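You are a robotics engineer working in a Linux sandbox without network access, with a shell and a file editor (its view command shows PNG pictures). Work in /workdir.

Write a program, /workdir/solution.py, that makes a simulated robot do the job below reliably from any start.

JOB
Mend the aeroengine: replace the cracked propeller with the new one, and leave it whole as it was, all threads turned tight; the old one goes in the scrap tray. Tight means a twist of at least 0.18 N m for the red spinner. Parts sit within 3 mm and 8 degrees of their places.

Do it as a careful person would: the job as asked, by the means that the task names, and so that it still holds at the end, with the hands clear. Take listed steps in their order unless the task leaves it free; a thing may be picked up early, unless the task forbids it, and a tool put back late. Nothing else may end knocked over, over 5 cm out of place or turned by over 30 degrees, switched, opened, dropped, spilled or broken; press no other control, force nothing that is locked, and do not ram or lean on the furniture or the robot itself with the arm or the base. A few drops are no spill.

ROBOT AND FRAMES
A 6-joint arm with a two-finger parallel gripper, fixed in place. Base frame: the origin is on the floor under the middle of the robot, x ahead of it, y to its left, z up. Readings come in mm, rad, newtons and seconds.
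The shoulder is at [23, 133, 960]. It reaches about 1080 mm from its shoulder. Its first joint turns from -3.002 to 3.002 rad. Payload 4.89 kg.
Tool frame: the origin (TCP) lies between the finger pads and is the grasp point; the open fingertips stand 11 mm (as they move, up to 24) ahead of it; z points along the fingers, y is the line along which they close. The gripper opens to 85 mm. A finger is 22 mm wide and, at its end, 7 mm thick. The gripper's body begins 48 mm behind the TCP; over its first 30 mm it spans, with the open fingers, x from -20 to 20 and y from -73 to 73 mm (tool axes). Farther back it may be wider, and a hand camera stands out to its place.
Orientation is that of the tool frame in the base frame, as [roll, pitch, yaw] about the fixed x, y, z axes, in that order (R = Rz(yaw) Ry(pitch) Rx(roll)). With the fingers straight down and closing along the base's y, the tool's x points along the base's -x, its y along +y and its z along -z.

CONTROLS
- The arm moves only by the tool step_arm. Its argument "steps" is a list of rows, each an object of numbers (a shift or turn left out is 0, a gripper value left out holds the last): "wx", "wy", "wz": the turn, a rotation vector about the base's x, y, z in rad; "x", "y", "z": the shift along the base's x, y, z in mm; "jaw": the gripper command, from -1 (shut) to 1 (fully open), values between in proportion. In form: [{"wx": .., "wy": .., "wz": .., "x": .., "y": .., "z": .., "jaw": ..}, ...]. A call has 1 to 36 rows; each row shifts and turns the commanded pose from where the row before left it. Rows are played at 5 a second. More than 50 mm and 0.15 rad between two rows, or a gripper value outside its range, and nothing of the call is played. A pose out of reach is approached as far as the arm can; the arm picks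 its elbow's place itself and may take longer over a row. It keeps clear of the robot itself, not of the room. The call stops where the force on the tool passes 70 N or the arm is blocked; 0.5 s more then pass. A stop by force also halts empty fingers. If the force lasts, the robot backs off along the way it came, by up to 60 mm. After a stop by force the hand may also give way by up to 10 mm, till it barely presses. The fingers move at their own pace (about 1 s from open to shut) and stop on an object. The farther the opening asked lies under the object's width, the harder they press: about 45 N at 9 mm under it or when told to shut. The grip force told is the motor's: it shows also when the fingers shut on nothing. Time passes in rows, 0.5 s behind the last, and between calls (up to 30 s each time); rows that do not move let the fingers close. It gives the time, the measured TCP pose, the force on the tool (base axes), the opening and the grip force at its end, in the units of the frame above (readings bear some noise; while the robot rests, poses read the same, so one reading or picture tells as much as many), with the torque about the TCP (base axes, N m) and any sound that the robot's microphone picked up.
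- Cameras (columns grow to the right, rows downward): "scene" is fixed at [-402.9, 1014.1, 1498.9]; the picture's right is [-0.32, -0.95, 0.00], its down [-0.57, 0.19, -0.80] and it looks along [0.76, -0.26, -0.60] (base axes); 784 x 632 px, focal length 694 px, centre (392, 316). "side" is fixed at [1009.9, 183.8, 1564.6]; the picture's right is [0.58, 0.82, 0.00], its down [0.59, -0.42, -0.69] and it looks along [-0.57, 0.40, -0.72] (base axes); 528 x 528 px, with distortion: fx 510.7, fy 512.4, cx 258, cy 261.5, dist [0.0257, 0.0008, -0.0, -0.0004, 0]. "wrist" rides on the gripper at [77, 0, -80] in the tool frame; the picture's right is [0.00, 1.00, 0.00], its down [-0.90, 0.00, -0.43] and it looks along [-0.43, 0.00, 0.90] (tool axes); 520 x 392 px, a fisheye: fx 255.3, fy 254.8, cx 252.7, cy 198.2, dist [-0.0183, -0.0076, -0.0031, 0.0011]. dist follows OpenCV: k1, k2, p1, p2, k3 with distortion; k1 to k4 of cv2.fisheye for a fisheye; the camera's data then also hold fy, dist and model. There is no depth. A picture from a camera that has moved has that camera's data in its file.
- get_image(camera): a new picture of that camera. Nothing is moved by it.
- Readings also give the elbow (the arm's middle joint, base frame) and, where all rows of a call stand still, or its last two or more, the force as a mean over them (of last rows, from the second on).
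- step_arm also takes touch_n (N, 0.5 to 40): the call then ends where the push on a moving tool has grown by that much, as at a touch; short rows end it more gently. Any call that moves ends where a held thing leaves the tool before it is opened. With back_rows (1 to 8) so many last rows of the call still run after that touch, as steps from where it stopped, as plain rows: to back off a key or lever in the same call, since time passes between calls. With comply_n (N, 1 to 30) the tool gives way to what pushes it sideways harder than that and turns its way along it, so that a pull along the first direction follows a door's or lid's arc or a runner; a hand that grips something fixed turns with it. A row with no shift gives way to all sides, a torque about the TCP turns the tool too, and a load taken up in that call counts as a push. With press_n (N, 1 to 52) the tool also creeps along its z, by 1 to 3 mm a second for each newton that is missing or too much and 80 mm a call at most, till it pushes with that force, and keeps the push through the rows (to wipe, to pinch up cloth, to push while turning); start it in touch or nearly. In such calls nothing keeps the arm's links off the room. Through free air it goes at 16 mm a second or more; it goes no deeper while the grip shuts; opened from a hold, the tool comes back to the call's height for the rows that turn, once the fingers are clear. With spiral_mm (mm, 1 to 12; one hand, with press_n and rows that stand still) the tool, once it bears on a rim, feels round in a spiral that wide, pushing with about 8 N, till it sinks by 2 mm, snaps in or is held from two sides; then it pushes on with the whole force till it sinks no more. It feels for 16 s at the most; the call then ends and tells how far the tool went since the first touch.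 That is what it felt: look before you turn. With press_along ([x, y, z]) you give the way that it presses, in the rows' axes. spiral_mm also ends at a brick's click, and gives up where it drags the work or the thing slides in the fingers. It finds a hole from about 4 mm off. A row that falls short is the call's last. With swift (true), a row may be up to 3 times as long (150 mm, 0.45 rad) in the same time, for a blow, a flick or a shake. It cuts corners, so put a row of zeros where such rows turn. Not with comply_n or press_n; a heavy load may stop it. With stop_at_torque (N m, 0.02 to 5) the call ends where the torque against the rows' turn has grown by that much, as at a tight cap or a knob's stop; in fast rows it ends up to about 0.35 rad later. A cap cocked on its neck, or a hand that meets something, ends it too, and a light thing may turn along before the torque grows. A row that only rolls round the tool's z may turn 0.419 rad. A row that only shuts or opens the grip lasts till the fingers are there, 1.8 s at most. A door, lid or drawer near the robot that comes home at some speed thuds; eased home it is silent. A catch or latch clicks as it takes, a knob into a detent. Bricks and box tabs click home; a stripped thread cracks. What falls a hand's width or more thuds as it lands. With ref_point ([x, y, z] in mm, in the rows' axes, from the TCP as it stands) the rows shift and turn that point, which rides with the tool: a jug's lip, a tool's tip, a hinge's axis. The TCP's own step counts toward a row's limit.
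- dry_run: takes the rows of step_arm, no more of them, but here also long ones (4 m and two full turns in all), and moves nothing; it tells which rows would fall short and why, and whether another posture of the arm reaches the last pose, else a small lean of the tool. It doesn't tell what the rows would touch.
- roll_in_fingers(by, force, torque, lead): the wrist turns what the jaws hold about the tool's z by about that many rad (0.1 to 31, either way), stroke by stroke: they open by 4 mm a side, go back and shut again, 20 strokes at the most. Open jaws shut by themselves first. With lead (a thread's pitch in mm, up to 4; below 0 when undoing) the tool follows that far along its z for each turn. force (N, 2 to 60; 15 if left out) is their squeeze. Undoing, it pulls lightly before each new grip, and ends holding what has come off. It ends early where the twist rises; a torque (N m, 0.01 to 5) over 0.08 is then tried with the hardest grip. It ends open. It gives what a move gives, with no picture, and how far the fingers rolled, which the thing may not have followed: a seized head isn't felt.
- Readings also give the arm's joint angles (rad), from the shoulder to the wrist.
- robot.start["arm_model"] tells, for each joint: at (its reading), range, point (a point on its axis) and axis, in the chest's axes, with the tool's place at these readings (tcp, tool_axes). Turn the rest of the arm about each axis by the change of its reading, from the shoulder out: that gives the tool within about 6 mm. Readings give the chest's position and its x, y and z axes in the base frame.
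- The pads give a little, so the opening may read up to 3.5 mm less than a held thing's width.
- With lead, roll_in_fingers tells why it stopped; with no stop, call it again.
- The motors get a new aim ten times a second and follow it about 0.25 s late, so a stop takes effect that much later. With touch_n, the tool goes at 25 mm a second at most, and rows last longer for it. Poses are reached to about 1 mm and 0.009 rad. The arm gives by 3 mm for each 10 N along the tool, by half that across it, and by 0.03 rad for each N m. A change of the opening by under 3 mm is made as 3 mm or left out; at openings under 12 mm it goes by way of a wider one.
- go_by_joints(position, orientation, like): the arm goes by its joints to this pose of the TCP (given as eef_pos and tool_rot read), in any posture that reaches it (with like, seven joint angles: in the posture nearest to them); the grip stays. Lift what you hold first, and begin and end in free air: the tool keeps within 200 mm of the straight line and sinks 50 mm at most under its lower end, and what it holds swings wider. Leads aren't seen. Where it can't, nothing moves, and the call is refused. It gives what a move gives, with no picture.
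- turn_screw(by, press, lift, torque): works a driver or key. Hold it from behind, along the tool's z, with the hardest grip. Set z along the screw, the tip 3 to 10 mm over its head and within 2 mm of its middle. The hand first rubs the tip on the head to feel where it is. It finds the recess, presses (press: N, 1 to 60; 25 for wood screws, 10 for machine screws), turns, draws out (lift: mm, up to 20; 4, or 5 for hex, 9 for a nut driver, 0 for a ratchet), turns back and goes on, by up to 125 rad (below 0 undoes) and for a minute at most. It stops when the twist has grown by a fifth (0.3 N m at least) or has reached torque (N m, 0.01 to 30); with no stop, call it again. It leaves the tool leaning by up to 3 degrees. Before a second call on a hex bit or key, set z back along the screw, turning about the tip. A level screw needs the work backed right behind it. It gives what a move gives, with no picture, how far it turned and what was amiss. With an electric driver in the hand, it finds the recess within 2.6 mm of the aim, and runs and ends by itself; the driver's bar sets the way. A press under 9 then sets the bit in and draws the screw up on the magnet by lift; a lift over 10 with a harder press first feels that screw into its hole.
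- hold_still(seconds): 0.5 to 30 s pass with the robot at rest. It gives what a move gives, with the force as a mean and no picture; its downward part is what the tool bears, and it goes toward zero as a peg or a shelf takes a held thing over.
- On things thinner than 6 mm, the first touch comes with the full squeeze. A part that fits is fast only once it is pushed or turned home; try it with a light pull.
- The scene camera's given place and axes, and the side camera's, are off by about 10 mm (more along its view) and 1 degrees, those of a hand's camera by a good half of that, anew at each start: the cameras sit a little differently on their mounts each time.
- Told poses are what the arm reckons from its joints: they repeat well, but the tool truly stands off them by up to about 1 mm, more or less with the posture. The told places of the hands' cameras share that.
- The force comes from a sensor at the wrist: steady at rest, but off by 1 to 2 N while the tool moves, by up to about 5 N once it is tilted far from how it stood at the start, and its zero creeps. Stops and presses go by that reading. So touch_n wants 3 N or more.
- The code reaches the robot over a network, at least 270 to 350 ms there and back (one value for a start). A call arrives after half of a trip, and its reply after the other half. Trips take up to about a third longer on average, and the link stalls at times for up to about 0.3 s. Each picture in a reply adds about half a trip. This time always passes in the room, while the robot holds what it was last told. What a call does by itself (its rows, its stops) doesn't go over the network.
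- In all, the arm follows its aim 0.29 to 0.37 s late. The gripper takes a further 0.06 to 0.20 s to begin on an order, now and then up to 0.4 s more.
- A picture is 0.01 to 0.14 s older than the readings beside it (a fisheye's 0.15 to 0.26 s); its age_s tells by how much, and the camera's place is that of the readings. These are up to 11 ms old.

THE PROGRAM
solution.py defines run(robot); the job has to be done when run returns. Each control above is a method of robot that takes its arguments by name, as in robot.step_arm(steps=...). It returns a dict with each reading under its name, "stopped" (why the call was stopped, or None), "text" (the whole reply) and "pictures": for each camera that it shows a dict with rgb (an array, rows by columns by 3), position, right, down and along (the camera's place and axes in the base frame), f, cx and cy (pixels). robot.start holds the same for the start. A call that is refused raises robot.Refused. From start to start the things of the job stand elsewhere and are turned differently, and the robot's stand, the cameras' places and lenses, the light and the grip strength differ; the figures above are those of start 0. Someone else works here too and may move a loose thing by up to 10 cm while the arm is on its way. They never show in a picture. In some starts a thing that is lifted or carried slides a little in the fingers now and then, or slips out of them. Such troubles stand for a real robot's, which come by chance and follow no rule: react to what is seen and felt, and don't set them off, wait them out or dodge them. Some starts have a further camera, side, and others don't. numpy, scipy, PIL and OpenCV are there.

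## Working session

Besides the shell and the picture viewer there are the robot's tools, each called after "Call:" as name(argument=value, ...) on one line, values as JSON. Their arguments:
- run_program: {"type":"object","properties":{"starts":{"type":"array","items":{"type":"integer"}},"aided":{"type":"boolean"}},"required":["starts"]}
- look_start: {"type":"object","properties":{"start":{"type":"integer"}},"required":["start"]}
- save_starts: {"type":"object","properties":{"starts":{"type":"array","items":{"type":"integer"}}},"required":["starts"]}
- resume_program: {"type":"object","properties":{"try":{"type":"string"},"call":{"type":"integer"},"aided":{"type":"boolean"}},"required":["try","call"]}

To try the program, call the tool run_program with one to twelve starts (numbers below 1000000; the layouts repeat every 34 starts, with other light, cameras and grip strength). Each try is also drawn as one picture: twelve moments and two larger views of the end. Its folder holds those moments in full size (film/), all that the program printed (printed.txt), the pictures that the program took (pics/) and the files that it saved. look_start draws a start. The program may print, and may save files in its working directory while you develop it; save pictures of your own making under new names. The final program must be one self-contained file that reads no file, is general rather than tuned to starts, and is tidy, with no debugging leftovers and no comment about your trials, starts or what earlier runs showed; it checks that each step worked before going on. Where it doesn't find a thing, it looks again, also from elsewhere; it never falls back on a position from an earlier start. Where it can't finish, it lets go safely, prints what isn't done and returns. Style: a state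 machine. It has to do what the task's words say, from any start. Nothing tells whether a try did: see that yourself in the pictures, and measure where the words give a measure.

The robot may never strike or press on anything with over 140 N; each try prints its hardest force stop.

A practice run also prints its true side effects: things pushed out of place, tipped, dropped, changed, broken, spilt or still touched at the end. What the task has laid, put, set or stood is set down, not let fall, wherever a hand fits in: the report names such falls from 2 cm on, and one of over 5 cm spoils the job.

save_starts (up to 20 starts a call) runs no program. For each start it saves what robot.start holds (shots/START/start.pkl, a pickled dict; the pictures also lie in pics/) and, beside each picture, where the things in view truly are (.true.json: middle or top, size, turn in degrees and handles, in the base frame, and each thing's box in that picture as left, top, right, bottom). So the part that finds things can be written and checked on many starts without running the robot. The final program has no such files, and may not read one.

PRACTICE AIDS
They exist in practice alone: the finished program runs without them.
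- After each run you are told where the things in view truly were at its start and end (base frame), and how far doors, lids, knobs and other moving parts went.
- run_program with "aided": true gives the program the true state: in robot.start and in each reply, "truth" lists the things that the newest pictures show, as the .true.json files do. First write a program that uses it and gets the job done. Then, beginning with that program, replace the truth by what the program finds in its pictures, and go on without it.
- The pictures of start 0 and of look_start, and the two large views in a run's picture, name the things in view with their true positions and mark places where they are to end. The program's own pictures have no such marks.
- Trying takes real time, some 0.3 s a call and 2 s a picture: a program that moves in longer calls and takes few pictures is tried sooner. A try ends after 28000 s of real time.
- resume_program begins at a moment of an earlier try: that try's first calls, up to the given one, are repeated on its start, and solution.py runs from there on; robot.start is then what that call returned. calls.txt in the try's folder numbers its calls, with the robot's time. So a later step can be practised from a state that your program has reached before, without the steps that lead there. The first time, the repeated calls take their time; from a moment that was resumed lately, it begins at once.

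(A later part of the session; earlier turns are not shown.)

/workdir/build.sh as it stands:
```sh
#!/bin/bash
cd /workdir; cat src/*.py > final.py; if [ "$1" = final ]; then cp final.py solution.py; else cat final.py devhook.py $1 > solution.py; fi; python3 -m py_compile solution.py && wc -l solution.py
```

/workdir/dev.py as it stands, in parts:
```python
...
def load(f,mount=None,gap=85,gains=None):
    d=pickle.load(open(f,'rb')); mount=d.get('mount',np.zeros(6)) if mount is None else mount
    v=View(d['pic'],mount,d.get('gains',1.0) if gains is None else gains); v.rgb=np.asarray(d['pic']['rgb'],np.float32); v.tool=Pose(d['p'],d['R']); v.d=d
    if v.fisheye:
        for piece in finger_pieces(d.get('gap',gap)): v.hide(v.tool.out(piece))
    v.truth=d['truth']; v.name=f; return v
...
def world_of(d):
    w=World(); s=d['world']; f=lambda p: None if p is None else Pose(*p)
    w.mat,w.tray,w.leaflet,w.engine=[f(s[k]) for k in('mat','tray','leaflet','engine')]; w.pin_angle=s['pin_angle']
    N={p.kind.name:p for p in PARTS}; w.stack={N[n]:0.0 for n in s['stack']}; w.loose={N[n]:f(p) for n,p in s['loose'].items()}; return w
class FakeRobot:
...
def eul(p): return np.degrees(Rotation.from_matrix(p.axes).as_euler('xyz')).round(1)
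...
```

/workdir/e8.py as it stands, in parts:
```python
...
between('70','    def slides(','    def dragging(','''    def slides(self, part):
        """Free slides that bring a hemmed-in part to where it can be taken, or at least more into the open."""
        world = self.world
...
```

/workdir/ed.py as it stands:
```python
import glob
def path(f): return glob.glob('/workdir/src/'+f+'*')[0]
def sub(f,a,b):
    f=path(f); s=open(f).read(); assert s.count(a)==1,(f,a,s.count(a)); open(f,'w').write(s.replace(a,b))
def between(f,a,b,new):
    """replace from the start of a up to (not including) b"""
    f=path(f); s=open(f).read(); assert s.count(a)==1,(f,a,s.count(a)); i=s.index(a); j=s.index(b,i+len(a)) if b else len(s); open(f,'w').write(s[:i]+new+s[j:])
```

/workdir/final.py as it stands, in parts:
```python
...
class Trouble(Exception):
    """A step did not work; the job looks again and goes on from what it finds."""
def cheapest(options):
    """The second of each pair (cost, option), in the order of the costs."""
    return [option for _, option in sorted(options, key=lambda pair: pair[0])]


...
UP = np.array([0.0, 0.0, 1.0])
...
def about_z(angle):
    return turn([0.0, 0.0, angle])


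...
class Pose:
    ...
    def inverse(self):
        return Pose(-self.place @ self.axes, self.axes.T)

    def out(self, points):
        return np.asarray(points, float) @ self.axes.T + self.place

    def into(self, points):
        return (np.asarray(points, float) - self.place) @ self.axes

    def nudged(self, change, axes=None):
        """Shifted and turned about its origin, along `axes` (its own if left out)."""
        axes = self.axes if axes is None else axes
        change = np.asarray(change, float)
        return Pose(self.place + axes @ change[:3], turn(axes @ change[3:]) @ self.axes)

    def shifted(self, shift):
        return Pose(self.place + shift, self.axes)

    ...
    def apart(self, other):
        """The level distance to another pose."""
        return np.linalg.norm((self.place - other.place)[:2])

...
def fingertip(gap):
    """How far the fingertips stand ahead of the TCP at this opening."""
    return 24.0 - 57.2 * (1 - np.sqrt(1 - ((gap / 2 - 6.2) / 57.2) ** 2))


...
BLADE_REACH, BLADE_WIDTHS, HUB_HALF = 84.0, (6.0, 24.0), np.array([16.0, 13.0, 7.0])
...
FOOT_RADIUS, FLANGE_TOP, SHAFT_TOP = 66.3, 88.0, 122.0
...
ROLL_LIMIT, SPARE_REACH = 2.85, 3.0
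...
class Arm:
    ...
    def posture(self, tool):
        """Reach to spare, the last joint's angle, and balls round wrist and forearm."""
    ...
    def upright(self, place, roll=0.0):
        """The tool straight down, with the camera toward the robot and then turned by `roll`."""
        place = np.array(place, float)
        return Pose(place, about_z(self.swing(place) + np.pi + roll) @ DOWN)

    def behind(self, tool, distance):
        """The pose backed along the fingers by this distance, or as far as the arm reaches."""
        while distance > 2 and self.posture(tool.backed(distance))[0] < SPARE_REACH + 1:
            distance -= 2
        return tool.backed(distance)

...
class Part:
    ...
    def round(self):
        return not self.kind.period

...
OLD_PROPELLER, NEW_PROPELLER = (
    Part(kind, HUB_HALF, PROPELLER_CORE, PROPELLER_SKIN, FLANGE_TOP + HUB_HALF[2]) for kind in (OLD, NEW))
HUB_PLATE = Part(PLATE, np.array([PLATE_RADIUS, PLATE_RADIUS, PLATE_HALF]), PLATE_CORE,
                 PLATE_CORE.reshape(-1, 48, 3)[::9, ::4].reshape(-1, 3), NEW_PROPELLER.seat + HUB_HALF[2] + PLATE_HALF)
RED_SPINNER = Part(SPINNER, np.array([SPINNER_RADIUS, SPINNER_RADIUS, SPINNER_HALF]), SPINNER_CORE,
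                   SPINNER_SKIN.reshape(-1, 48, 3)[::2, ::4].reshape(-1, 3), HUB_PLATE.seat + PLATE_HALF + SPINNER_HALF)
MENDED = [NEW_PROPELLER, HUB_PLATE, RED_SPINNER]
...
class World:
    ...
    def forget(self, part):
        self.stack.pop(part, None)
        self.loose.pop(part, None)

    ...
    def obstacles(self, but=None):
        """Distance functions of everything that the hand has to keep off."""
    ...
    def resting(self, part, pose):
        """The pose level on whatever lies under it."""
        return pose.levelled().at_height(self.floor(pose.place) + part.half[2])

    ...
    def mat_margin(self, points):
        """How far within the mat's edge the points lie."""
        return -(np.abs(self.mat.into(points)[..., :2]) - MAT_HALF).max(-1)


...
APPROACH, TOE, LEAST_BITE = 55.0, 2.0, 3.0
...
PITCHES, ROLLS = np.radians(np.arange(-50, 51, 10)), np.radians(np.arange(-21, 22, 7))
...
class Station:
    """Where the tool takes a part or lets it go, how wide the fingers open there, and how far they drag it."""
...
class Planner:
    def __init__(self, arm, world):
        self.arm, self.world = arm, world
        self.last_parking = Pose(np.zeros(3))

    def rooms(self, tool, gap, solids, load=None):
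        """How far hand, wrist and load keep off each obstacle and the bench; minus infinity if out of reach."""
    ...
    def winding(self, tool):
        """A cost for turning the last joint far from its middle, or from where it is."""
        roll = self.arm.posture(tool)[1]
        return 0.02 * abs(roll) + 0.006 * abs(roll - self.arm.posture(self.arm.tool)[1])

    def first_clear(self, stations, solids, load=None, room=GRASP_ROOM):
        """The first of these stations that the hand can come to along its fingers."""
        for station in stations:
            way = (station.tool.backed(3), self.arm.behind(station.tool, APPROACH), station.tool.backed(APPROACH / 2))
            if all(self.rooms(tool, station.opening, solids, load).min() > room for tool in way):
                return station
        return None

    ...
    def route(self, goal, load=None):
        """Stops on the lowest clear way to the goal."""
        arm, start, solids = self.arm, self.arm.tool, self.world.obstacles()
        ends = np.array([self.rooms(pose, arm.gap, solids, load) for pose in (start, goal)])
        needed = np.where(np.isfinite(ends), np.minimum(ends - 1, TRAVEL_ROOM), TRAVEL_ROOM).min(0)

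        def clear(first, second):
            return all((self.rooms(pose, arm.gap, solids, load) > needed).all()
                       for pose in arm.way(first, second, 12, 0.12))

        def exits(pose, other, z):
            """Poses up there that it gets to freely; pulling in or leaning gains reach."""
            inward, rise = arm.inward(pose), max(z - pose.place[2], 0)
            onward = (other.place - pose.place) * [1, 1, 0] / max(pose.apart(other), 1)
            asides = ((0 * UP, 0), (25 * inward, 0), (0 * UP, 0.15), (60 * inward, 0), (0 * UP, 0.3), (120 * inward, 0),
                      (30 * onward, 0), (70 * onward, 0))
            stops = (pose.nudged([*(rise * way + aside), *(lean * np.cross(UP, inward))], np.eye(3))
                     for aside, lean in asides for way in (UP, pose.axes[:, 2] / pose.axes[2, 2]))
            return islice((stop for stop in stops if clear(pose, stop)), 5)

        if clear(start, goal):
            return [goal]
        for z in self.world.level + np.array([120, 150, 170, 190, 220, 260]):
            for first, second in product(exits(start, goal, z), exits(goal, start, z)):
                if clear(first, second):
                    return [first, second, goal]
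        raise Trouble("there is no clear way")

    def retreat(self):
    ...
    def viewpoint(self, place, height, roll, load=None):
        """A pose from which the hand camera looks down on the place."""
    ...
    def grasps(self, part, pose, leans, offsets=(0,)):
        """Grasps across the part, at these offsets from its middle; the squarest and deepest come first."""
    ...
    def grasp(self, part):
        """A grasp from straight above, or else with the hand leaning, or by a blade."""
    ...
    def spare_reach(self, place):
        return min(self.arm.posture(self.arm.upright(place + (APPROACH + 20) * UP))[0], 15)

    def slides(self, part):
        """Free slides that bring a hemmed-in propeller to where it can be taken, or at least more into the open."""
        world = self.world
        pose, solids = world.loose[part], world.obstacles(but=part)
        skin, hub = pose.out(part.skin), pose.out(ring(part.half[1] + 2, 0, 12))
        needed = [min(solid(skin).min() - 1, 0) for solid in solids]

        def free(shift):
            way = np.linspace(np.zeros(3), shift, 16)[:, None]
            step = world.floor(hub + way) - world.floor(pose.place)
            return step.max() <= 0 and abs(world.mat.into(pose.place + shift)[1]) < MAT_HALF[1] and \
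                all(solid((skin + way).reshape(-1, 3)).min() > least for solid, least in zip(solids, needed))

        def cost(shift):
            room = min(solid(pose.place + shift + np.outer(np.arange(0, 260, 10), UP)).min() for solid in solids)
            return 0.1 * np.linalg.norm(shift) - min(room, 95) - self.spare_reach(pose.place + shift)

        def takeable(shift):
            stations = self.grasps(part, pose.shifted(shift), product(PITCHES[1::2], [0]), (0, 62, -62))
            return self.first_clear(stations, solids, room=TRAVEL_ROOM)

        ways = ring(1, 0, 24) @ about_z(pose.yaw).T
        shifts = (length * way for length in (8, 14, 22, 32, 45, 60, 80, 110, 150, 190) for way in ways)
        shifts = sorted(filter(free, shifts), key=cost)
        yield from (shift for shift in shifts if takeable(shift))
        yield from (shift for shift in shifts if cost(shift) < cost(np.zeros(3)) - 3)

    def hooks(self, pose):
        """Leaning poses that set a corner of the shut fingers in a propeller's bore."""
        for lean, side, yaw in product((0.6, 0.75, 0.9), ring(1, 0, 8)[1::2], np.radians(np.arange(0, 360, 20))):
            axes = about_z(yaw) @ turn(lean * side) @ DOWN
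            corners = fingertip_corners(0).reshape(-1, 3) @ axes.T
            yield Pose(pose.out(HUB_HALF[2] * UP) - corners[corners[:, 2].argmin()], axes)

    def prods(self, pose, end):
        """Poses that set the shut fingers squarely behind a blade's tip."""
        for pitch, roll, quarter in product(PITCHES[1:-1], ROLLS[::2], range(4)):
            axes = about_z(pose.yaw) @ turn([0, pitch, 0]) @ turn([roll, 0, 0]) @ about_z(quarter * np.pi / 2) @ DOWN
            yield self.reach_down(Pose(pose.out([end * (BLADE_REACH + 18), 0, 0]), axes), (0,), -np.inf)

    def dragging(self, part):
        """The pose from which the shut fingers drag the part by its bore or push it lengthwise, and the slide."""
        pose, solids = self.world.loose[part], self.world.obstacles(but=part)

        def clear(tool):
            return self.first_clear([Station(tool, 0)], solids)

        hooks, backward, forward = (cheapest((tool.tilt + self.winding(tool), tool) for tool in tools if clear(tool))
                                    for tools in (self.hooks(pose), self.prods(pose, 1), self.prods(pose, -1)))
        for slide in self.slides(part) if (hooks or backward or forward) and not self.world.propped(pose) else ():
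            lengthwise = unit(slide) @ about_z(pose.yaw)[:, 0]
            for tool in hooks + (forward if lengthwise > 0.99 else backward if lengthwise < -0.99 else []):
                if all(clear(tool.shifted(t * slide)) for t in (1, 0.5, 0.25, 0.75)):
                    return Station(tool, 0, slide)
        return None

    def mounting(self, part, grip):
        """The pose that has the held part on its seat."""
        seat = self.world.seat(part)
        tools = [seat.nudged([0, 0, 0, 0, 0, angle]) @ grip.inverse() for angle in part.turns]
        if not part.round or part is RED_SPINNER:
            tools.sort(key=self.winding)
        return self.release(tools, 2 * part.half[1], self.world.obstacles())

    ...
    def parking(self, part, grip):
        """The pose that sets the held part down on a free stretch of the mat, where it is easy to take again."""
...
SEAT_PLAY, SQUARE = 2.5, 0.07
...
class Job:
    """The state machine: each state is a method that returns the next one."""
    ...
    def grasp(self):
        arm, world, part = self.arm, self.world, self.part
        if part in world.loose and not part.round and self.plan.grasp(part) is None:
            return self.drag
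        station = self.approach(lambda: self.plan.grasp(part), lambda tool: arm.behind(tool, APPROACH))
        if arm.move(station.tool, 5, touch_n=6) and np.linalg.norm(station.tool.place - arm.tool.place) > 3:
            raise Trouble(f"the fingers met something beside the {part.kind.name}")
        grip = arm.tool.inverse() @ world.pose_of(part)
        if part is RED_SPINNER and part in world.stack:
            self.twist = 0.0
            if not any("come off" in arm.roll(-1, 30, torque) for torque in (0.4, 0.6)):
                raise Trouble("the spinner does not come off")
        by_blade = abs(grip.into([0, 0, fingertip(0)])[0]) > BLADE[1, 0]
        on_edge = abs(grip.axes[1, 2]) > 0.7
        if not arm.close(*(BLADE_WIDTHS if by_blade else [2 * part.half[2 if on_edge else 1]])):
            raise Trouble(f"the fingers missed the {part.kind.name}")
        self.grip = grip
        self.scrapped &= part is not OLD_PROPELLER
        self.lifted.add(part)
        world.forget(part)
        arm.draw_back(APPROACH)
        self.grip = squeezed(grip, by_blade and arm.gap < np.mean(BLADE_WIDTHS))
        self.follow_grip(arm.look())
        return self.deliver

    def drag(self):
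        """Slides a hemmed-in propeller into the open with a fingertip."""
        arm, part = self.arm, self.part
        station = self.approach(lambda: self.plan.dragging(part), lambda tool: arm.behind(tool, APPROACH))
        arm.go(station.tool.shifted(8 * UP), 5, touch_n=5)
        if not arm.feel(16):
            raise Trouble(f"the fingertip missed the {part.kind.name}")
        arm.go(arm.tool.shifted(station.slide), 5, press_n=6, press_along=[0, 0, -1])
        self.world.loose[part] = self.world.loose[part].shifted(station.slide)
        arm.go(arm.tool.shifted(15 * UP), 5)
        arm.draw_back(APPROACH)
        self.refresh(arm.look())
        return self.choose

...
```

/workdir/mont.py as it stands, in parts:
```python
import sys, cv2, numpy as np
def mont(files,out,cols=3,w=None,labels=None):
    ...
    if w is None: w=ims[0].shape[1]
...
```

```bash
cd /workdir && f=runs/063_start2052/log.txt; n=$(grep -n "no clear way" $f | head -1 | cut -d: -f1); sed -n "$((n-8)),$((n+22))p" $f | cut -c1-200; grep "parking\|find_leaflet" $f | cut -c1-200; ls runs/063_start2052/*.pkl | head -3; sed -n 1,38p devhook.py | cut -c1-220
```

```text
  430 #167      step_arm {'press_n': 8, 'spiral_mm': 4} [450.9 659.2 903. ] gap 26.1 33.8 F [0.7, -0.2, 0.5] Mz 0.0  stopped in row 3: it sank and bears again, or is held from two sides; 
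  432 #168      step_arm {} [450.9 659.2 902.9] gap 44.4 0.0 F [-0.1, -0.2, -0.1] Mz 0.02  
  436 #170      step_arm {'touch_n': 7} [450.8 659.2 957.6] gap 44.4 0.0 F [0.2, -0.1, -0.5] Mz -0.02  
  436 #170 == choose
  436 #170    grasp hub plate -> S(P[379.9 814.  813.6][-180.     0.  -117.9] o52)  (0.0s)
  436 #170 == grasp
  436 #170    grasp hub plate -> S(P[379.9 814.  813.6][-180.     0.  -117.9] o52)  (0.0s)
  437 #171      step_arm {} [450.8 659.2 957.6] gap 52.5 0.2 F [-0.3, -0.6, -0.8] Mz -0.01  
  438 #172   !! grasp there is no clear way
  438 #172 == recover
  442 #174      step_arm {} [450.8 659.2 957.6] gap 52.5 0.0 F [0.2, -0.6, -0.6] Mz -0.01  
  446 #176      step_arm {'touch_n': 7} [ 450.6  659.2 1012.7] gap 52.5 0.0 F [-0.1, -0.3, -0.7] Mz -0.04  
  449 #178     pic 31 P[462.9 675.9 994.1][ 179.9    0.1 -130.6]
  449 #178    find_fixture engine P[450.1 660.4 788.6][  0.    0.  -25.4] 0.45 -> P[450.2 660.5 788.6][  0.    0.  -25.3] q0.78 (0.0s)
  449 #178    find_loose spinner -> P[309.1 711.7 806.3][  0.    0.  154.5] q1.00 (0.0s)
  449 #178    find_loose hub plate -> P[379.9 813.3 793.1][  0.    0.  -63.9] q1.00 (0.0s)
  449 #178 == choose
  449 #178    grasp hub plate -> S(P[379.9 813.3 813.6][-180.     0.  -117.9] o52)  (0.0s)
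  449 #178 == grasp
  449 #178    grasp hub plate -> S(P[379.9 813.3 813.6][-180.     0.  -117.9] o52)  (0.0s)
  455 #182     pic 32 P[379.6 813.5 869.1][ 179.8    0.2 -118.2]
  455 #182    find_loose spinner -> P[310.  711.6 806.3][  0.    0.  154.5] q0.72 q0.79 q0.39 q0.40 q0.46 q0.47 q0.33 q0.47 (0.1s)
  455 #182    find_loose hub plate -> P[380.8 813.2 793.1][  0.    0.  -63.9] q1.00 (0.0s)
  455 #182    grasp hub plate -> S(P[380.8 813.2 813.6][-180.     0.  -117.9] o52)  (0.0s)
  463 #186      step_arm {'touch_n': 6} [380.5 813.6 813.4] gap 52.5 0.1 F [0.0, 0.0, -0.3] Mz -0.01  
  465 #187      step_arm {} [380.4 813.4 813.9] gap 33.9 33.3 F [0.0, -0.1, 0.6] Mz 0.0  
  469 #189      step_arm {'touch_n': 7} [380.  813.2 868.1] gap 33.9 33.9 F [0.1, 0.1, -0.9] Mz -0.03  
  469 #190     pic 33 P[379.8 813.  868.2][ 179.9   -0.1 -117.7]
  469 #190    find_in_hand P[379.8 813.  868.2][ 179.9   -0.1 -117.7] hub plate P[ 0.2 -0.  20.3][-179.9    0.2  -53.8] -> P[ 0.3 -0.3 20.1][-179.9   -0.1  -53.8] q0.89 (0.0s)
  469 #190 == mount
  469 #190    mounting hub plate P[ 0.3 -0.3 20.1][-179.9   -0.1  -53.8] -> S(P[450.1 661.  915.3][-180.    -0.2 -117.7] o52)  (0.0s)
   18 #9    find_leaflet -> P[231.1 757.6 775.3][  0.   0. -47.] q0.56 q0.40 q0.38 (0.1s)
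   44 #23    find_leaflet -> P[232.6 754.7 782.6][  0.    0.  -42.4] q0.56 q0.36 q0.39 (0.1s)
   73 #41    parking new propeller P[ 0.6 -0.3 21.9][-179.8  -19.5  179.5] -> S(P[553.7 529.7 816.5][-180.    19.5 -137.4] o45)  (1.8s)
   84 #45    parking new propeller P[ 1.7 -0.4 24.4][-179.9  -19.5  179.8] -> S(P[553.8 529.8 819.2][-180.    19.5 -137.4] o45)  (1.7s)
  251 #68    parking spinner P[ 1.1 -0.3  8.3][-179.9   -0.   -71.8] -> S(P[309.7 711.5 814.6][180.   -0.1  41.3] o49)  (0.4s)
  254 #70    parking spinner P[ 1.  -0.4  8.5][-179.9    0.   -71.8] -> S(P[309.9 711.6 814.8][179.9  -0.1  41.4] o49)  (0.4s)
  292 #91    parking hub plate P[ 0.2 -0.4 20.4][-179.4   -0.1  -72.3] -> S(P[381.2 813.2 813.6][ 180.    -0.6 -136.2] o52)  (0.4s)
  299 #95    parking hub plate P[ 0.1 -0.3 20.6][-179.6   -0.1  -72.3] -> S(P[381.1 813.1 813.8][-180.    -0.4 -136.3] o52)  (0.4s)
runs/063_start2052/000.pkl
runs/063_start2052/001.pkl
runs/063_start2052/002.pkl


# ======== dev hooks
import pickle as _pk, sys as _sys, time as _time, traceback as _tb
np.set_printoptions(suppress=True, precision=1, linewidth=250)
_S = dict(n=0, truth={}, t=0, arm=None, call=0, prev={})
_LOG = open('log.txt', 'w', buffering=1)
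def log(*a): print('%5.0f #%d' % (_S['t'], _S['call']), *a, file=_LOG)
def _fmt(x):
    if isinstance(x, Pose): return 'P%s%s' % (x.place, np.degrees(Rotation.from_matrix(x.axes).as_euler('xyz')))
    if isinstance(x, Part): return x.kind.name
    if isinstance(x, Kind): return x.name
    if isinstance(x, Station): return "S(%s o%.0f)" % (_fmt(x.tool), x.opening)
    if isinstance(x, (float, np.floating)): return '%.2f' % x
    if isinstance(x, np.ndarray): return str(x) if len(x) != 3 else str(x.round(2).tolist())
    if isinstance(x, (str, bool, int, type(None))): return str(x)
    if callable(x): return getattr(x, '__name__', '')
    return ''
class _Spy:
    def __init__(s, r): s.r = r; s.start = r.start; s.Refused = r.Refused; s._t(r.start)
    def _t(s, o):
        tr = o.get('truth') or []
        if isinstance(tr, dict): tr = tr.get('things', [])
        for t in tr:
            n = t['name']; c = np.array(t.get('centre', t.get('top'))); p = _S['truth'].get(n); _S['truth'][n] = t
            if p and (np.linalg.norm(c - p.get('centre', p.get('top'))) > 2.5 or p.get('tilt') != t.get('tilt')) and 'moves' not in t and n != 'scrap tray': log('      TRUTH', n, c, t.get('yaw'), t.get('tilt'))
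    def __getattr__(s, name):
        def f(**k):
            o = getattr(s.r, name)(**k); _S['call'] += 1; _S['t'] = o.get('t', _S['t'])
            if any(w in o['text'] for w in ('thud', 'crack', 'click', 'sound')): log('      SOUND', [l for l in o['text'].splitlines() if any(w in l for w in ('thud', 'crack', 'click', 'sound'))])
            if name == 'get_image':
                s._t(o); a = _S['arm']; pic = o['pictures'][k['camera']]; tool = View(pic).told @ a.camera_on_tool.inverse()
                _pk.dump(dict(pic=pic, p=tool.place, R=tool.axes, gap=a.gap, mount=a.mount, gains=a.gains.copy(), truth=dict(_S['truth']), world=_snap()), open('%03d.pkl' % _S['n'], 'wb')); log('    pic', _S['n'], _fmt(t
            elif o.get('stopped') or name != 'step_arm' or len(k) > 1 or 'jaw' in k['steps'][0] or list(k['steps'][0]) == ['wz']:
                log('    ', name, {a: b for a, b in k.items() if a != 'steps'}, np.array(o['eef_pos']), 'gap', o['finger_gap'], o['gripper_force'], 'F', o['force'], 'Mz', o['moment'][2], o.get('fingers rolled', ''), str(
            return o
        return f
def _snap():
```

```bash
cd /workdir && cat > t66.py <<'E'
from dev import *
d=pickle.load(open('runs/063_start2052/031.pkl','rb')); w=world_of(d)
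r=FakeRobot(12); arm=Arm(r); print(arm.shoulder)
plan=Planner(arm,w); arm.gap=52.5
arm.tool=Pose([450.8,659.2,957.6],Rotation.from_euler('xyz',[180,0,115.5],degrees=True).as_matrix())
for yaw0 in (115.5,-64.5):
  arm.tool=Pose([450.8,659.2,957.6],Rotation.from_euler('xyz',[180,0,yaw0],degrees=True).as_matrix())
  st=plan.grasp(HUB_PLATE); goal=arm.behind(st.tool,APPROACH); sol=w.obstacles()
  print('goal',goal.place,eul(goal),'posture',arm.posture(goal)[:2],arm.posture(arm.tool)[:2])
  print('rooms goal',plan.rooms(goal,52.5,sol).round()); print('rooms start',plan.rooms(arm.tool,52.5,sol).round())
  for z in (20,40,60,80,100,130,160,190): print(z,plan.rooms(goal.shifted(z*UP),52.5,sol).round())
  try: print([p.place for p in plan.route(goal)])
  except Trouble as e: print(e)
E
python3 t66.py; grep -n "mounting new" runs/063_start2052/log.txt | cut -c1-200
```

```text
[ 60.   -0.1 960. ]
goal [379.9  813.98 868.61] [-180.     0.  -117.9] posture (np.float64(37.94953821232832), np.float64(0.042132791752173694)) (np.float64(119.91312340851789), np.float64(-1.9857203379458126))
rooms goal [ 82.  89. 102. 110. 135. 108.  61.  58. 101. 135. 152. 400. 365. 344. 343.   9.  69.  34.  51. 101. 370. 140.]
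rooms start [132.  72.  61.  34.  80.  79.  80.  81.  79.  79.  81. 356. 281. 275. 300. 122. 216.  48. 200. 156. 309. 229.]
20 [ 94.  98. 108. 113. 142. 117.  70.  59. 115. 142. 159. 409. 379. 355. 355.   0.  69.  43.  71. 107. 381. 160.]
40 [109. 104. 117. 117. 152. 126.  75.  66. 118. 146. 167. 418. 390. 365. 365.  -2.  74.  51.  91. 117. 392. 180.]
60 [125. 110. 122. 123. 158. 132.  85.  77. 125. 152. 172. 425. 397. 374. 374.  -3.  79.  54. 111. 129. 401. 200.]
80 [142. 119. 129. 132. 166. 141.  98.  92. 134. 160. 179. 431. 405. 382. 382.  -5.  84.  64. 131. 143. 409. 220.]
100 [160. 131. 138. 137. 175. 152. 114. 108. 146. 169. 188. 434. 413. 387. 387.  -7.  92.  77. 151. 158. 414. 240.]
130 [-inf -inf -inf -inf -inf -inf -inf -inf -inf -inf -inf -inf -inf -inf -inf -inf -inf -inf -inf -inf -inf -inf]
160 [-inf -inf -inf -inf -inf -inf -inf -inf -inf -inf -inf -inf -inf -inf -inf -inf -inf -inf -inf -inf -inf -inf]
190 [-inf -inf -inf -inf -inf -inf -inf -inf -inf -inf -inf -inf -inf -inf -inf -inf -inf -inf -inf -inf -inf -inf]
there is no clear way
goal [379.9  813.98 868.61] [-180.     0.  -117.9] posture (np.float64(37.94953821232832), np.float64(0.042132791752173694)) (np.float64(119.91312340851789), np.float64(1.1558723156439807))
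rooms goal [ 82.  89. 102. 110. 135. 108.  61.  58. 101. 135. 152. 400. 365. 344. 343.   9.  69.  34.  51. 101. 370. 140.]
rooms start [132.  72.  61.  34.  80.  79.  80.  81.  79.  79.  81. 340. 281. 275. 287. 182. 268.  48. 200. 156. 304. 229.]
20 [ 94.  98. 108. 113. 142. 117.  70.  59. 115. 142. 159. 409. 379. 355. 355.   0.  69.  43.  71. 107. 381. 160.]
40 [109. 104. 117. 117. 152. 126.  75.  66. 118. 146. 167. 418. 390. 365. 365.  -2.  74.  51.  91. 117. 392. 180.]
60 [125. 110. 122. 123. 158. 132.  85.  77. 125. 152. 172. 425. 397. 374. 374.  -3.  79.  54. 111. 129. 401. 200.]
80 [142. 119. 129. 132. 166. 141.  98.  92. 134. 160. 179. 431. 405. 382. 382.  -5.  84.  64. 131. 143. 409. 220.]
100 [160. 131. 138. 137. 175. 152. 114. 108. 146. 169. 188. 434. 413. 387. 387.  -7.  92.  77. 151. 158. 414. 240.]
130 [-inf -inf -inf -inf -inf -inf -inf -inf -inf -inf -inf -inf -inf -inf -inf -inf -inf -inf -inf -inf -inf -inf]
160 [-inf -inf -inf -inf -inf -inf -inf -inf -inf -inf -inf -inf -inf -inf -inf -inf -inf -inf -inf -inf -inf -inf]
190 [-inf -inf -inf -inf -inf -inf -inf -inf -inf -inf -inf -inf -inf -inf -inf -inf -inf -inf -inf -inf -inf -inf]
there is no clear way
198:  410 #158    mounting new propeller P[-0.6 -0.4 18.6][-180.     0.2 -180. ] -> S(P[449.5 660.4 902.2][-180.    -0.2  -63.8] o44)  (0.0s)
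204:  416 #162    mounting new propeller P[-0.6 -0.3 18.2][-180.    -0.2  180. ] -> S(P[450.1 659.7 901.8][-180.     0.2  -64. ] o44)  (0.0s)
```

```bash
cd /workdir && cat t58.py | cut -c1-220 | head -50; ls runs | grep -c . ; ls -d runs/0[3-9]*/ | wc -l
```

```text
"""phantoms of the global search: every part, on saved pictures, without a last pose"""
from dev import *
from multiprocessing import Pool
cv2.setNumThreads(1)
_bf=best_fit; Q=[]
def best_fit(*a,**k):
    r=_bf(*a,**k)
    if r[0] is not None: Q.append(r[1])
    return r
import dev; dev.best_fit=best_fit
def one(f):
    out=[]
    try: d=pickle.load(open(f,'rb'))
    except Exception: return out
    if not d.get('world') or not d['world']['engine'] or not d['world']['tray'] or not d['truth']: return out
    v=load(f); w=world_of(d); w.loose={}
    for part in PARTS:
        name={'spinner': 'red spinner'}.get(part.kind.name, part.kind.name); t=v.truth.get(name)
        if not t: continue
        c=TC(v,name); Q.clear(); t0=time.process_time(); p=find_loose(v,w,part,WORK_AREA+70)
        if p is not None: out.append((f[5:],name,np.linalg.norm(p.place-c),c[2],round(np.degrees(p.tilt)),round(Q[-1],2),round(colour_match([v],part.kind,p),2),w.mat.into(p.place).round(),round(np.linalg.norm(v.camera.pl
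    return out
if __name__=='__main__':
    fs=sorted(f for f in glob.glob('runs/'+sys.argv[1]+'*/*.pkl'))[::int(sys.argv[2])]
    R=[r for o in Pool().map(one,fs,5) for r in o]; print(len(fs),len(R))
    for r in R:
        if r[2]>12 and (r[3]<815 or r[2]>150): print(*r[:2],round(r[2]),*r[3:])
244
123
```

```bash
cd /workdir && cat > t67.py <<'E'
"""route completeness"""
from dev import *
from multiprocessing import Pool
import collections
cv2.setNumThreads(1)
W=[]
for r in sorted(glob.glob('runs/0[3-9]*/')):
    f=r+'010.pkl'
    if os.path.exists(f):
        d=pickle.load(open(f,'rb'))
        if d['world'] and d['world']['tray'] and d['world']['leaflet']: W.append(dict(world=d['world']))
FR=FakeRobot(12)
def one(seed):
    g=np.random.default_rng(seed); w=world_of(W[g.integers(len(W))]); arm=Arm(FR); plan=Planner(arm,w)
    k=g.integers(3); part=MENDED[k]; w.stack={p:0.0 for p in MENDED[:k]}; w.loose={OLD_PROPELLER:w.resting(OLD_PROPELLER,w.tray)}
    for p in MENDED[k:]:
        for _ in range(200):
            pose=w.resting(p,Pose(w.mat.out([g.uniform(-275,-120) if p is part and seed%2 else g.uniform(-275,170),g.uniform(-105,105),0]),about_z(g.uniform(0,6.3))))
            if min(s(pose.out(p.skin)).min() for s in w.obstacles())>1 and w.mat_margin(pose.place)>0: break
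        w.loose[p]=pose
    arm.gap=52.0; top=w.engine.place+[0,0,169]
    arm.tool=arm.upright(top,g.uniform(-2.5,2.5)); out=[]
    if arm.posture(arm.tool)[0]<SPARE_REACH: return out
    st=plan.grasp(part)
    if st is None: return [('nograsp',part.kind.name,seed,0,0)]
    def rt(tag,goal,load):
        t=time.process_time()
        try: r=plan.route(goal,load); out.append((tag+' ok',part.kind.name,seed,time.process_time()-t,len(r)))
        except Trouble: out.append((tag+' FAIL',part.kind.name,seed,time.process_time()-t,0))
    arm.gap=st.opening; hover=arm.behind(st.tool,APPROACH); rt('to',hover,None)
    arm.tool=hover
    try: rt('away',plan.viewpoint(w.engine.place,205,0),None)
    except Trouble: out.append(('noview','',seed,0,0))
    grip=st.tool.inverse()@w.loose[part]; w.forget(part); arm.gap=2*part.half[1]
    if grip.tilt<SQUARE and abs(grip.place[0])<9:
        s2=plan.mounting(part,grip); goal=s2 and s2.tool.shifted((SHAFT_TOP+14-(part.seat-part.half[2]))*UP)
    else:
        s2=plan.parking(part,grip); goal=s2 and arm.behind(s2.tool,APPROACH)
    if s2 is None: out.append(('nostation',part.kind.name,seed,0,0))
    else: rt('carry',goal,grip.out(part.skin))
    return out
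if __name__=='__main__':
    seeds=eval(sys.argv[1]); t=time.time()
    with Pool(2) as p: R=[r for o in p.map(one,seeds,5) for r in o]
    print(len(W),'worlds',round(time.time()-t),'s'); print(sorted(collections.Counter(r[:2] for r in R).items()))
    print('fail seeds',sorted({r[2] for r in R if 'FAIL' in r[0]})); print('nostation',[r[2] for r in R if r[0]=='nostation'])
    print('slowest',sorted([(round(r[3],1),r[4]) for r in R])[-8:])
E
OMP_NUM_THREADS=1 timeout 570 python3 t67.py "range(600)"
```

```text
84 worlds 232 s
[(('away FAIL', 'hub plate'), 1), (('away FAIL', 'spinner'), 2), (('away ok', 'hub plate'), 191), (('away ok', 'new propeller'), 178), (('away ok', 'spinner'), 203), (('carry FAIL', 'hub plate'), 2), (('carry FAIL', 'spinner'), 2), (('carry ok', 'hub plate'), 190), (('carry ok', 'new propeller'), 178), (('carry ok', 'spinner'), 203), (('nograsp', 'hub plate'), 4), (('nograsp', 'new propeller'), 6), (('nograsp', 'spinner'), 15), (('to FAIL', 'spinner'), 2), (('to ok', 'hub plate'), 192), (('to ok', 'new propeller'), 178), (('to ok', 'spinner'), 203)]
fail seeds [81, 221, 405, 449]
nostation []
slowest [(0.9, 3), (1.0, 3), (1.1, 3), (1.2, 3), (1.2, 3), (1.3, 3), (1.7, 3), (2.1, 3)]
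```

```bash
cd /workdir && python3 - <<'E'
from ed import *
sub('70','''        raise Trouble("there is no clear way")
''','''        return self.detour(start, goal, clear)

    def detour(self, start, goal, clear):
        """Stops on a winding way: trees of short random moves, none downward, grow from both ends until they meet."""
        trees = [[[start]], [[goal]]]
        for k in range(1500):
            own, other = trees[k % 2], trees[1 - k % 2]
            path = own[self.random.integers(len(own))]
            x, y, z, *swing = self.random.normal(0, [20, 20, 25, 0.06, 0.06, 0.2])
            stop = path[-1].nudged([x, y, abs(z), *swing], np.eye(3))
            if clear(path[-1], stop):
                own.append(path + [stop])
                meeting = other[self.random.integers(len(other))]
                if clear(stop, meeting[-1]):
                    stops = own[-1] + meeting[::-1]
                    return (stops[::-1] if k % 2 else stops)[1:]
        raise Trouble("there is no clear way")
''')
sub('70','''        self.last_parking = Pose(np.zeros(3))
''','''        self.last_parking = Pose(np.zeros(3))
        self.random = np.random.default_rng(0)
''')
E
python3 t66.py | grep -v "^[0-9]\|rooms"; OMP_NUM_THREADS=1 timeout 570 python3 t67.py "[81,221,405,449]"
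```

```text
[ 60.   -0.1 960. ]
goal [379.9  813.98 868.61] [-180.     0.  -117.9] posture (np.float64(37.94953821232832), np.float64(0.042132791752173694)) (np.float64(119.91312340851789), np.float64(-1.9857203379458126))
[array([392.02, 788.01, 946.26]), array([400.75, 811.41, 902.77]), array([379.9 , 813.98, 868.61])]
goal [379.9  813.98 868.61] [-180.     0.  -117.9] posture (np.float64(37.94953821232832), np.float64(0.042132791752173694)) (np.float64(119.91312340851789), np.float64(1.1558723156439807))
[array([482.47, 685.61, 973.43]), array([379.9 , 813.98, 868.61])]
84 worlds 13 s
[(('away ok', 'hub plate'), 2), (('away ok', 'spinner'), 2), (('carry ok', 'hub plate'), 2), (('carry ok', 'spinner'), 2), (('to ok', 'hub plate'), 2), (('to ok', 'spinner'), 2)]
fail seeds []
nostation []
slowest [(0.5, 3), (0.6, 3), (0.6, 4), (0.7, 3), (0.7, 4), (0.8, 4), (2.5, 4), (4.1, 7)]
```

```bash
cd /workdir && cat runs/0[3-9]*/printed.txt | grep Trouble | sed 's/(stopped.*//' | sort | uniq -c | sort -rn | head -24; cat > t68.py <<'E'
"""whole job, planning only"""
from dev import *
from multiprocessing import Pool
import collections, io, contextlib, dev
cv2.setNumThreads(1)
W=[]
for r in sorted(glob.glob('runs/0[3-9]*/')):
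    for k in range(7,14):
        f=r+'%03d.pkl'%k
        if not os.path.exists(f): continue
        d=pickle.load(open(f,'rb')); w=d['world']
        if w and w['tray'] and w['leaflet'] and len(w['stack'])==3 and 'cracked propeller' in w['stack'] and 'new propeller' in w['loose']: W.append(dict(world=w,run=r)); break
FR=FakeRobot(12)
class Refused(Exception): pass
FR.Refused=Refused
class SimArm(Arm):
    def move(s,goal,step=30,**k): s.tool=goal; return ''
    def feel(s,d,force=4): s.tool=s.tool.shifted(-{30:14,16:8}.get(d,d-6)*UP); return True
    def stay(s,*a,**k): return ''
    def set_gap(s,g): s.held=0; s.gap=min(g,85)
    def close(s,*w): s.gap=s.held=min(w); return True
    def roll(s,d,*a): return 'come off twist'
    def twist(s,*a): return 0.35
    def look(s): return None
class Sim(Job):
    def refresh(s,v): return True
    def follow_grip(s,v): s.held_well=s.grip.tilt<SQUARE and abs(s.grip.place[0])<9
    def look_again(s,st):
        w,g,p=s.world,s.g,s.part
        if s.grip is None and p in w.loose and p is s.victim and s.moves:
            s.moves-=1; pose=w.loose[p]
            for _ in range(100):
                a=g.uniform(0,6.3); n=w.resting(p,pose.nudged([*(g.uniform(30,100)*np.array([np.cos(a),np.sin(a)])),0,0,0,g.uniform(-.4,.4)],np.eye(3)))
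                if min(o(n.out(p.skin)).min() for o in w.obstacles(but=p))>1 and w.mat_margin(n.place)>5 and abs(n.place[2]-w.level-p.half[2])<1: w.loose[p]=n; break
        s.known.update(w.loose)
    def find(s):
        if s.part not in s.known: raise Trouble('lost')
        s.world.loose[s.part]=s.known[s.part]; return s.choose
    def feel_spinner(s):
        Job.feel_spinner(s); return 0
def one(seed):
    g=np.random.default_rng(seed); d=W[g.integers(len(W))]; w=world_of(d)
    w.leaflet=w.leaflet.nudged([*g.normal(0,3,2),0,0,0,g.normal(0,0.025)])
    j=Sim(FR); j.arm=SimArm(FR); j.world=w; j.plan=Planner(j.arm,w); j.measured=True; j.g=g; j.known=dict(w.loose)
    j.victim=[None,NEW_PROPELLER,HUB_PLATE,HUB_PLATE,RED_SPINNER][seed%5]; j.moves=1
    j.arm.tool=j.plan.viewpoint(w.engine.place,205,0); state=j.choose; tr=[]; t=time.process_time()
    with contextlib.redirect_stdout(io.StringIO()):
        for n in range(60):
            try: state=state()
            except Trouble as e: tr.append(state.__name__+': '+str(e)); state=j.recover
            if state is None or len(tr)>3: break
    return seed,state is None,n,tuple(sorted(set(tr))),round(time.process_time()-t),d['run'][5:-1],j.victim and j.victim.kind.name,{k.kind.name[:3]:w.mat.into(v.place)[:2].round().tolist() for k,v in j.known.items()},w.mat.into(w.engine.place)[:2].round().tolist()
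if __name__=='__main__':
    seeds=eval(sys.argv[1]); t=time.time()
    with Pool(2) as p: R=p.map(one,seeds,3)
    print(len(W),'worlds',round(time.time()-t),'s',collections.Counter((r[6],r[1]) for r in R))
    for r in R:
        if not r[1] or r[3]: print(r)
E
OMP_NUM_THREADS=1 timeout 500 python3 t68.py "range(40)"
```

```text
     18 Trouble in grasp: there is no clear way.
     15 Trouble in grasp: the hand has no room for the hub plate.
     14 Trouble in drag: the hand has no room for the new propeller.
     12 Trouble in survey: the engine is not to be seen.
     11 Trouble in grasp: the part slipped out of the fingers.
     11 Trouble in grasp: the cracked propeller is gone from its place.
      7 Trouble in grasp: the fingers missed the new propeller.
      6 Trouble in grasp: the fingers missed the hub plate.
      3 Trouble in grasp: the new propeller is gone from its place.
      3 Trouble in grasp: the fingers met something beside the new propeller.
      2 Trouble in survey: a move was cut short 
      2 Trouble in set_down: the part slipped out of the fingers.
      2 Trouble in set_down: the hand has no room for the cracked propeller.
      2 Trouble in mount: injected.
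      2 Trouble in find: the cracked propeller is not to be seen.
      1 Trouble in mount: there is no clear way.
      1 Trouble in mount: the part slipped out of the fingers.
      1 Trouble in mount: the new propeller does not go down the shaft.
      1 Trouble in measure: the spinner was not felt.
      1 Trouble in grasp: the hand has no room for the new propeller.
      1 5 off [ -8.1 -28. ] lands [ -2.8 -64.3  77.8] -40.0 69 pic 73 call 343 [the cracked propeller is not to be seen] Trouble in grasp: the part slipped out of the fingers.
      1 1 off [-5.  -6.7] lands [-100.3  805.7 -785.2] -95.0 180 pic 16 call 69 [the hub plate is not to be seen] Trouble in measure: injected.
71 worlds 153 s Counter({('hub plate', True): 15, (None, True): 8, ('new propeller', True): 8, ('spinner', True): 7, ('spinner', False): 1, ('hub plate', False): 1})
(19, False, 40, ('grasp: the hand has no room for the spinner',), 17, '043_start128', 'spinner', {'new': [-212.0, -30.0], 'spi': [39.0, 32.0], 'hub': [-150.0, -60.0], 'cra': [222.0, 1.0]}, [-29.0, -26.0])
(37, False, 36, ('grasp: the hand has no room for the hub plate',), 16, '030_start99', 'hub plate', {'new': [-187.0, -50.0], 'spi': [-125.0, -30.0], 'hub': [80.0, 22.0], 'cra': [222.0, -0.0]}, [10.0, -28.0])
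```

```bash
cd /workdir && OMP_NUM_THREADS=1 timeout 3400 python3 t68.py "range(40,640)" > t68.txt 2>&1; cut -c1-260 t68.txt
```

```text
Still running in the background as job /tmp/bash_jobs.1000/6d9db6672a9e (pid 15808).
```

```bash
cd /workdir; cut -c1-260 t68.txt
```

```text
71 worlds 2595 s Counter({('hub plate', True): 235, (None, True): 120, ('new propeller', True): 120, ('spinner', True): 118, ('hub plate', False): 5, ('spinner', False): 2})
(159, False, 40, ('grasp: the hand has no room for the spinner',), 20, '061_start201', 'spinner', {'new': [-188.0, -50.0], 'spi': [-83.0, 8.0], 'hub': [137.0, -0.0], 'cra': [222.0, 0.0]}, [10.0, -28.0])
(206, True, 34, ('grasp: the hand has no room for the new propeller',), 13, '043_start125', 'new propeller', {'new': [-235.0, 5.0], 'spi': [100.0, 40.0], 'hub': [-162.0, 30.0], 'cra': [223.0, 0.0]}, [-35.0, -22.0])
(217, False, 32, ('grasp: the hand has no room for the hub plate',), 11, '045_start136', 'hub plate', {'new': [-249.0, -67.0], 'spi': [87.0, -40.0], 'hub': [21.0, 40.0], 'cra': [222.0, 0.0]}, [-66.0, -19.0])
(329, False, 36, ('grasp: the hand has no room for the spinner',), 10, '043_start135', 'spinner', {'new': [-214.0, -37.0], 'spi': [33.0, -33.0], 'hub': [100.0, -80.0], 'cra': [222.0, 0.0]}, [-52.0, -22.0])
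(333, False, 36, ('grasp: the hand has no room for the hub plate',), 10, '032_start112', 'hub plate', {'new': [-170.0, 45.0], 'spi': [-88.0, 40.0], 'hub': [-29.0, 24.0], 'cra': [222.0, 0.0]}, [37.0, -29.0])
(352, False, 36, ('grasp: the hand has no room for the hub plate',), 14, '032_start110', 'hub plate', {'new': [-200.0, -0.0], 'spi': [113.0, -10.0], 'hub': [-98.0, 62.0], 'cra': [223.0, -7.0]}, [-25.0, 20.0])
(366, True, 44, ('grasp: the hand has no room for the new propeller',), 126, '030_start90', 'new propeller', {'new': [-162.0, -80.0], 'spi': [-200.0, -0.0], 'hub': [125.0, 20.0], 'cra': [222.0, -0.0]}, [-11.0, 11.0])
(413, False, 36, ('grasp: the hand has no room for the hub plate',), 15, '032_start110', 'hub plate', {'new': [-200.0, -0.0], 'spi': [113.0, -10.0], 'hub': [-90.0, 101.0], 'cra': [223.0, -7.0]}, [-25.0, 20.0])
(452, False, 36, ('grasp: the hand has no room for the hub plate',), 17, '043_start130', 'hub plate', {'new': [62.0, 0.0], 'spi': [-250.0, -30.0], 'hub': [-168.0, 34.0], 'cra': [222.0, -0.0]}, [-91.0, -26.0])
(621, True, 34, ('grasp: the hand has no room for the new propeller',), 9, '032_start111', 'new propeller', {'new': [-211.0, 10.0], 'spi': [100.0, 20.0], 'hub': [100.0, -70.0], 'cra': [222.0, 0.0]}, [-37.0, 3.0])
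```

```bash
cd /workdir && cat > t69.py <<'E'
import t68
from t68 import *
keep={}
_S=t68.Sim
class S2(_S):
    def __init__(s,r): _S.__init__(s,r); keep['j']=s
t68.Sim=S2
for seed in eval(sys.argv[1]):
    r=t68.one(seed); j=keep['j']; w=j.world; p=j.victim; w.loose[p]=j.known[p]
    pickle.dump((w.mat.place,w.mat.axes),open('/dev/null','wb'))
    def ok(): return j.plan.grasp(p) is not None
    a=ok(); st=dict(w.stack); 
    def hooks():
        sol=w.obstacles(but=p); pose=w.loose[p].shifted((p.half[2]-7)*UP)
        return sum(j.plan.first_clear([Station(t,0)],sol) is not None for t in j.plan.hooks(pose))
    h=hooks(); w.stack={}; b=ok(); h2=hooks()
    print(seed,p.kind.name,'dist',round(w.loose[p].apart(w.engine)),'grasp',a,'hooks',h,'| bare: grasp',b,'hooks',h2,'spare',round(j.plan.spare_reach(w.loose[p].place)),flush=True)
E
OMP_NUM_THREADS=1 timeout 570 python3 t69.py "[19,37,159,217,329,333,352,413,452]"
```

```text
19 spinner dist 89 grasp False hooks 0 | bare: grasp False hooks 0 spare -4
37 hub plate dist 86 grasp False hooks 0 | bare: grasp False hooks 0 spare 1
159 spinner dist 99 grasp False hooks 7 | bare: grasp False hooks 22 spare -11
217 hub plate dist 106 grasp False hooks 18 | bare: grasp False hooks 20 spare -5
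329 spinner dist 85 grasp False hooks 0 | bare: grasp False hooks 0 spare 15
333 hub plate dist 84 grasp False hooks 0 | bare: grasp False hooks 0 spare 15
352 hub plate dist 84 grasp False hooks 0 | bare: grasp False hooks 0 spare 15
413 hub plate dist 104 grasp False hooks 1 | bare: grasp False hooks 2 spare -6
452 hub plate dist 97 grasp False hooks 2 | bare: grasp True hooks 2 spare 15
```

```bash
cd /workdir && python3 - <<'E'
from ed import *
sub('70','"""Free slides that bring a hemmed-in propeller to where','"""Free slides that bring a hemmed-in part to where')
sub('70','''            stations = self.grasps(part, pose.shifted(shift), product(PITCHES[1::2], [0]), (0, 62, -62))
''','''            offsets = [0] if part.round else (0, 62, -62)
            stations = self.grasps(part, pose.shifted(shift), product(PITCHES[1::2], [0]), offsets)
''')
sub('70','''    def hooks(self, pose):
        """Leaning poses that set a corner of the shut fingers in a propeller's bore."""''','''    def hooks(self, bore):
        """Leaning poses that set a corner of the shut fingers in the mouth of a bore."""''')
sub('70','yield Pose(pose.out(HUB_HALF[2] * UP) - corners','yield Pose(bore - corners')
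sub('70','''        hooks, backward, forward = (cheapest((tool.tilt + self.winding(tool), tool) for tool in tools if clear(tool))
                                    for tools in (self.hooks(pose), self.prods(pose, 1), self.prods(pose, -1)))
''','''        prods = [[] if part.round else self.prods(pose, end) for end in (1, -1)]
        hooks, backward, forward = (cheapest((tool.tilt + self.winding(tool), tool) for tool in tools if clear(tool))
                                    for tools in (self.hooks(pose.out(part.half[2] * UP)), *prods))
''')
sub('80','if part in world.loose and not part.round and self.plan.grasp(part) is None:','if part in world.loose and part is not RED_SPINNER and self.plan.grasp(part) is None:')
sub('80','"""Slides a hemmed-in propeller into the open with a fingertip."""','"""Slides a hemmed-in propeller or plate into the open with a fingertip."""')
E
OMP_NUM_THREADS=1 timeout 570 python3 t68.py "[217,413,452,37,333,352,206,621]" | cut -c1-200
```

```text
71 worlds 203 s Counter({('hub plate', False): 4, ('hub plate', True): 2, ('new propeller', True): 2})
(217, True, 34, ('grasp: the hand has no room for the hub plate',), 9, '045_start136', 'hub plate', {'new': [-249.0, -67.0], 'spi': [87.0, -40.0], 'hub': [62.0, 20.0], 'cra': [222.0, 0.0]}, [-66.0, -1
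(413, False, 39, ('drag: the hand has no room for the hub plate', 'grasp: the hand has no room for the hub plate'), 126, '032_start110', 'hub plate', {'new': [-200.0, -0.0], 'spi': [113.0, -10.0], 'hu
(452, True, 42, ('grasp: the hand has no room for the hub plate',), 67, '043_start130', 'hub plate', {'new': [62.0, 0.0], 'spi': [-250.0, -30.0], 'hub': [75.0, 10.0], 'cra': [222.0, -0.0]}, [-91.0, -2
(37, False, 39, ('drag: the hand has no room for the hub plate', 'grasp: the hand has no room for the hub plate'), 19, '030_start99', 'hub plate', {'new': [-187.0, -50.0], 'spi': [-125.0, -30.0], 'hub
(333, False, 39, ('drag: the hand has no room for the hub plate', 'grasp: the hand has no room for the hub plate'), 12, '032_start112', 'hub plate', {'new': [-170.0, 45.0], 'spi': [-88.0, 40.0], 'hub'
(352, False, 39, ('drag: the hand has no room for the hub plate', 'grasp: the hand has no room for the hub plate'), 17, '032_start110', 'hub plate', {'new': [-200.0, -0.0], 'spi': [113.0, -10.0], 'hub
(206, True, 34, ('grasp: the hand has no room for the new propeller',), 14, '043_start125', 'new propeller', {'new': [-235.0, 5.0], 'spi': [100.0, 40.0], 'hub': [-162.0, 30.0], 'cra': [223.0, 0.0]}, [
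(621, True, 34, ('grasp: the hand has no room for the new propeller',), 9, '032_start111', 'new propeller', {'new': [-211.0, 10.0], 'spi': [100.0, 20.0], 'hub': [100.0, -70.0], 'cra': [222.0, 0.0]}, [
```

```bash
cd /workdir && cat > x_c.py <<'E'

_X = dict(dragged=False)
_g0, _d0 = Planner.grasp, Job.drag
def _g1(self, part):
    if part is HUB_PLATE and part in self.world.loose and self.world.wanted is part and not _X['dragged']: return None
    return _g0(self, part)
def drag(self):
    r = _d0(self); _X['dragged'] |= self.part is HUB_PLATE; print('dragged', self.part.kind.name); return r
Planner.grasp, Job.drag = _g1, drag
Planner.in_the_way = lambda self, part: None
def islice(it, n): return []
E
./build.sh x_c.py
```

```text
1819 solution.py
```

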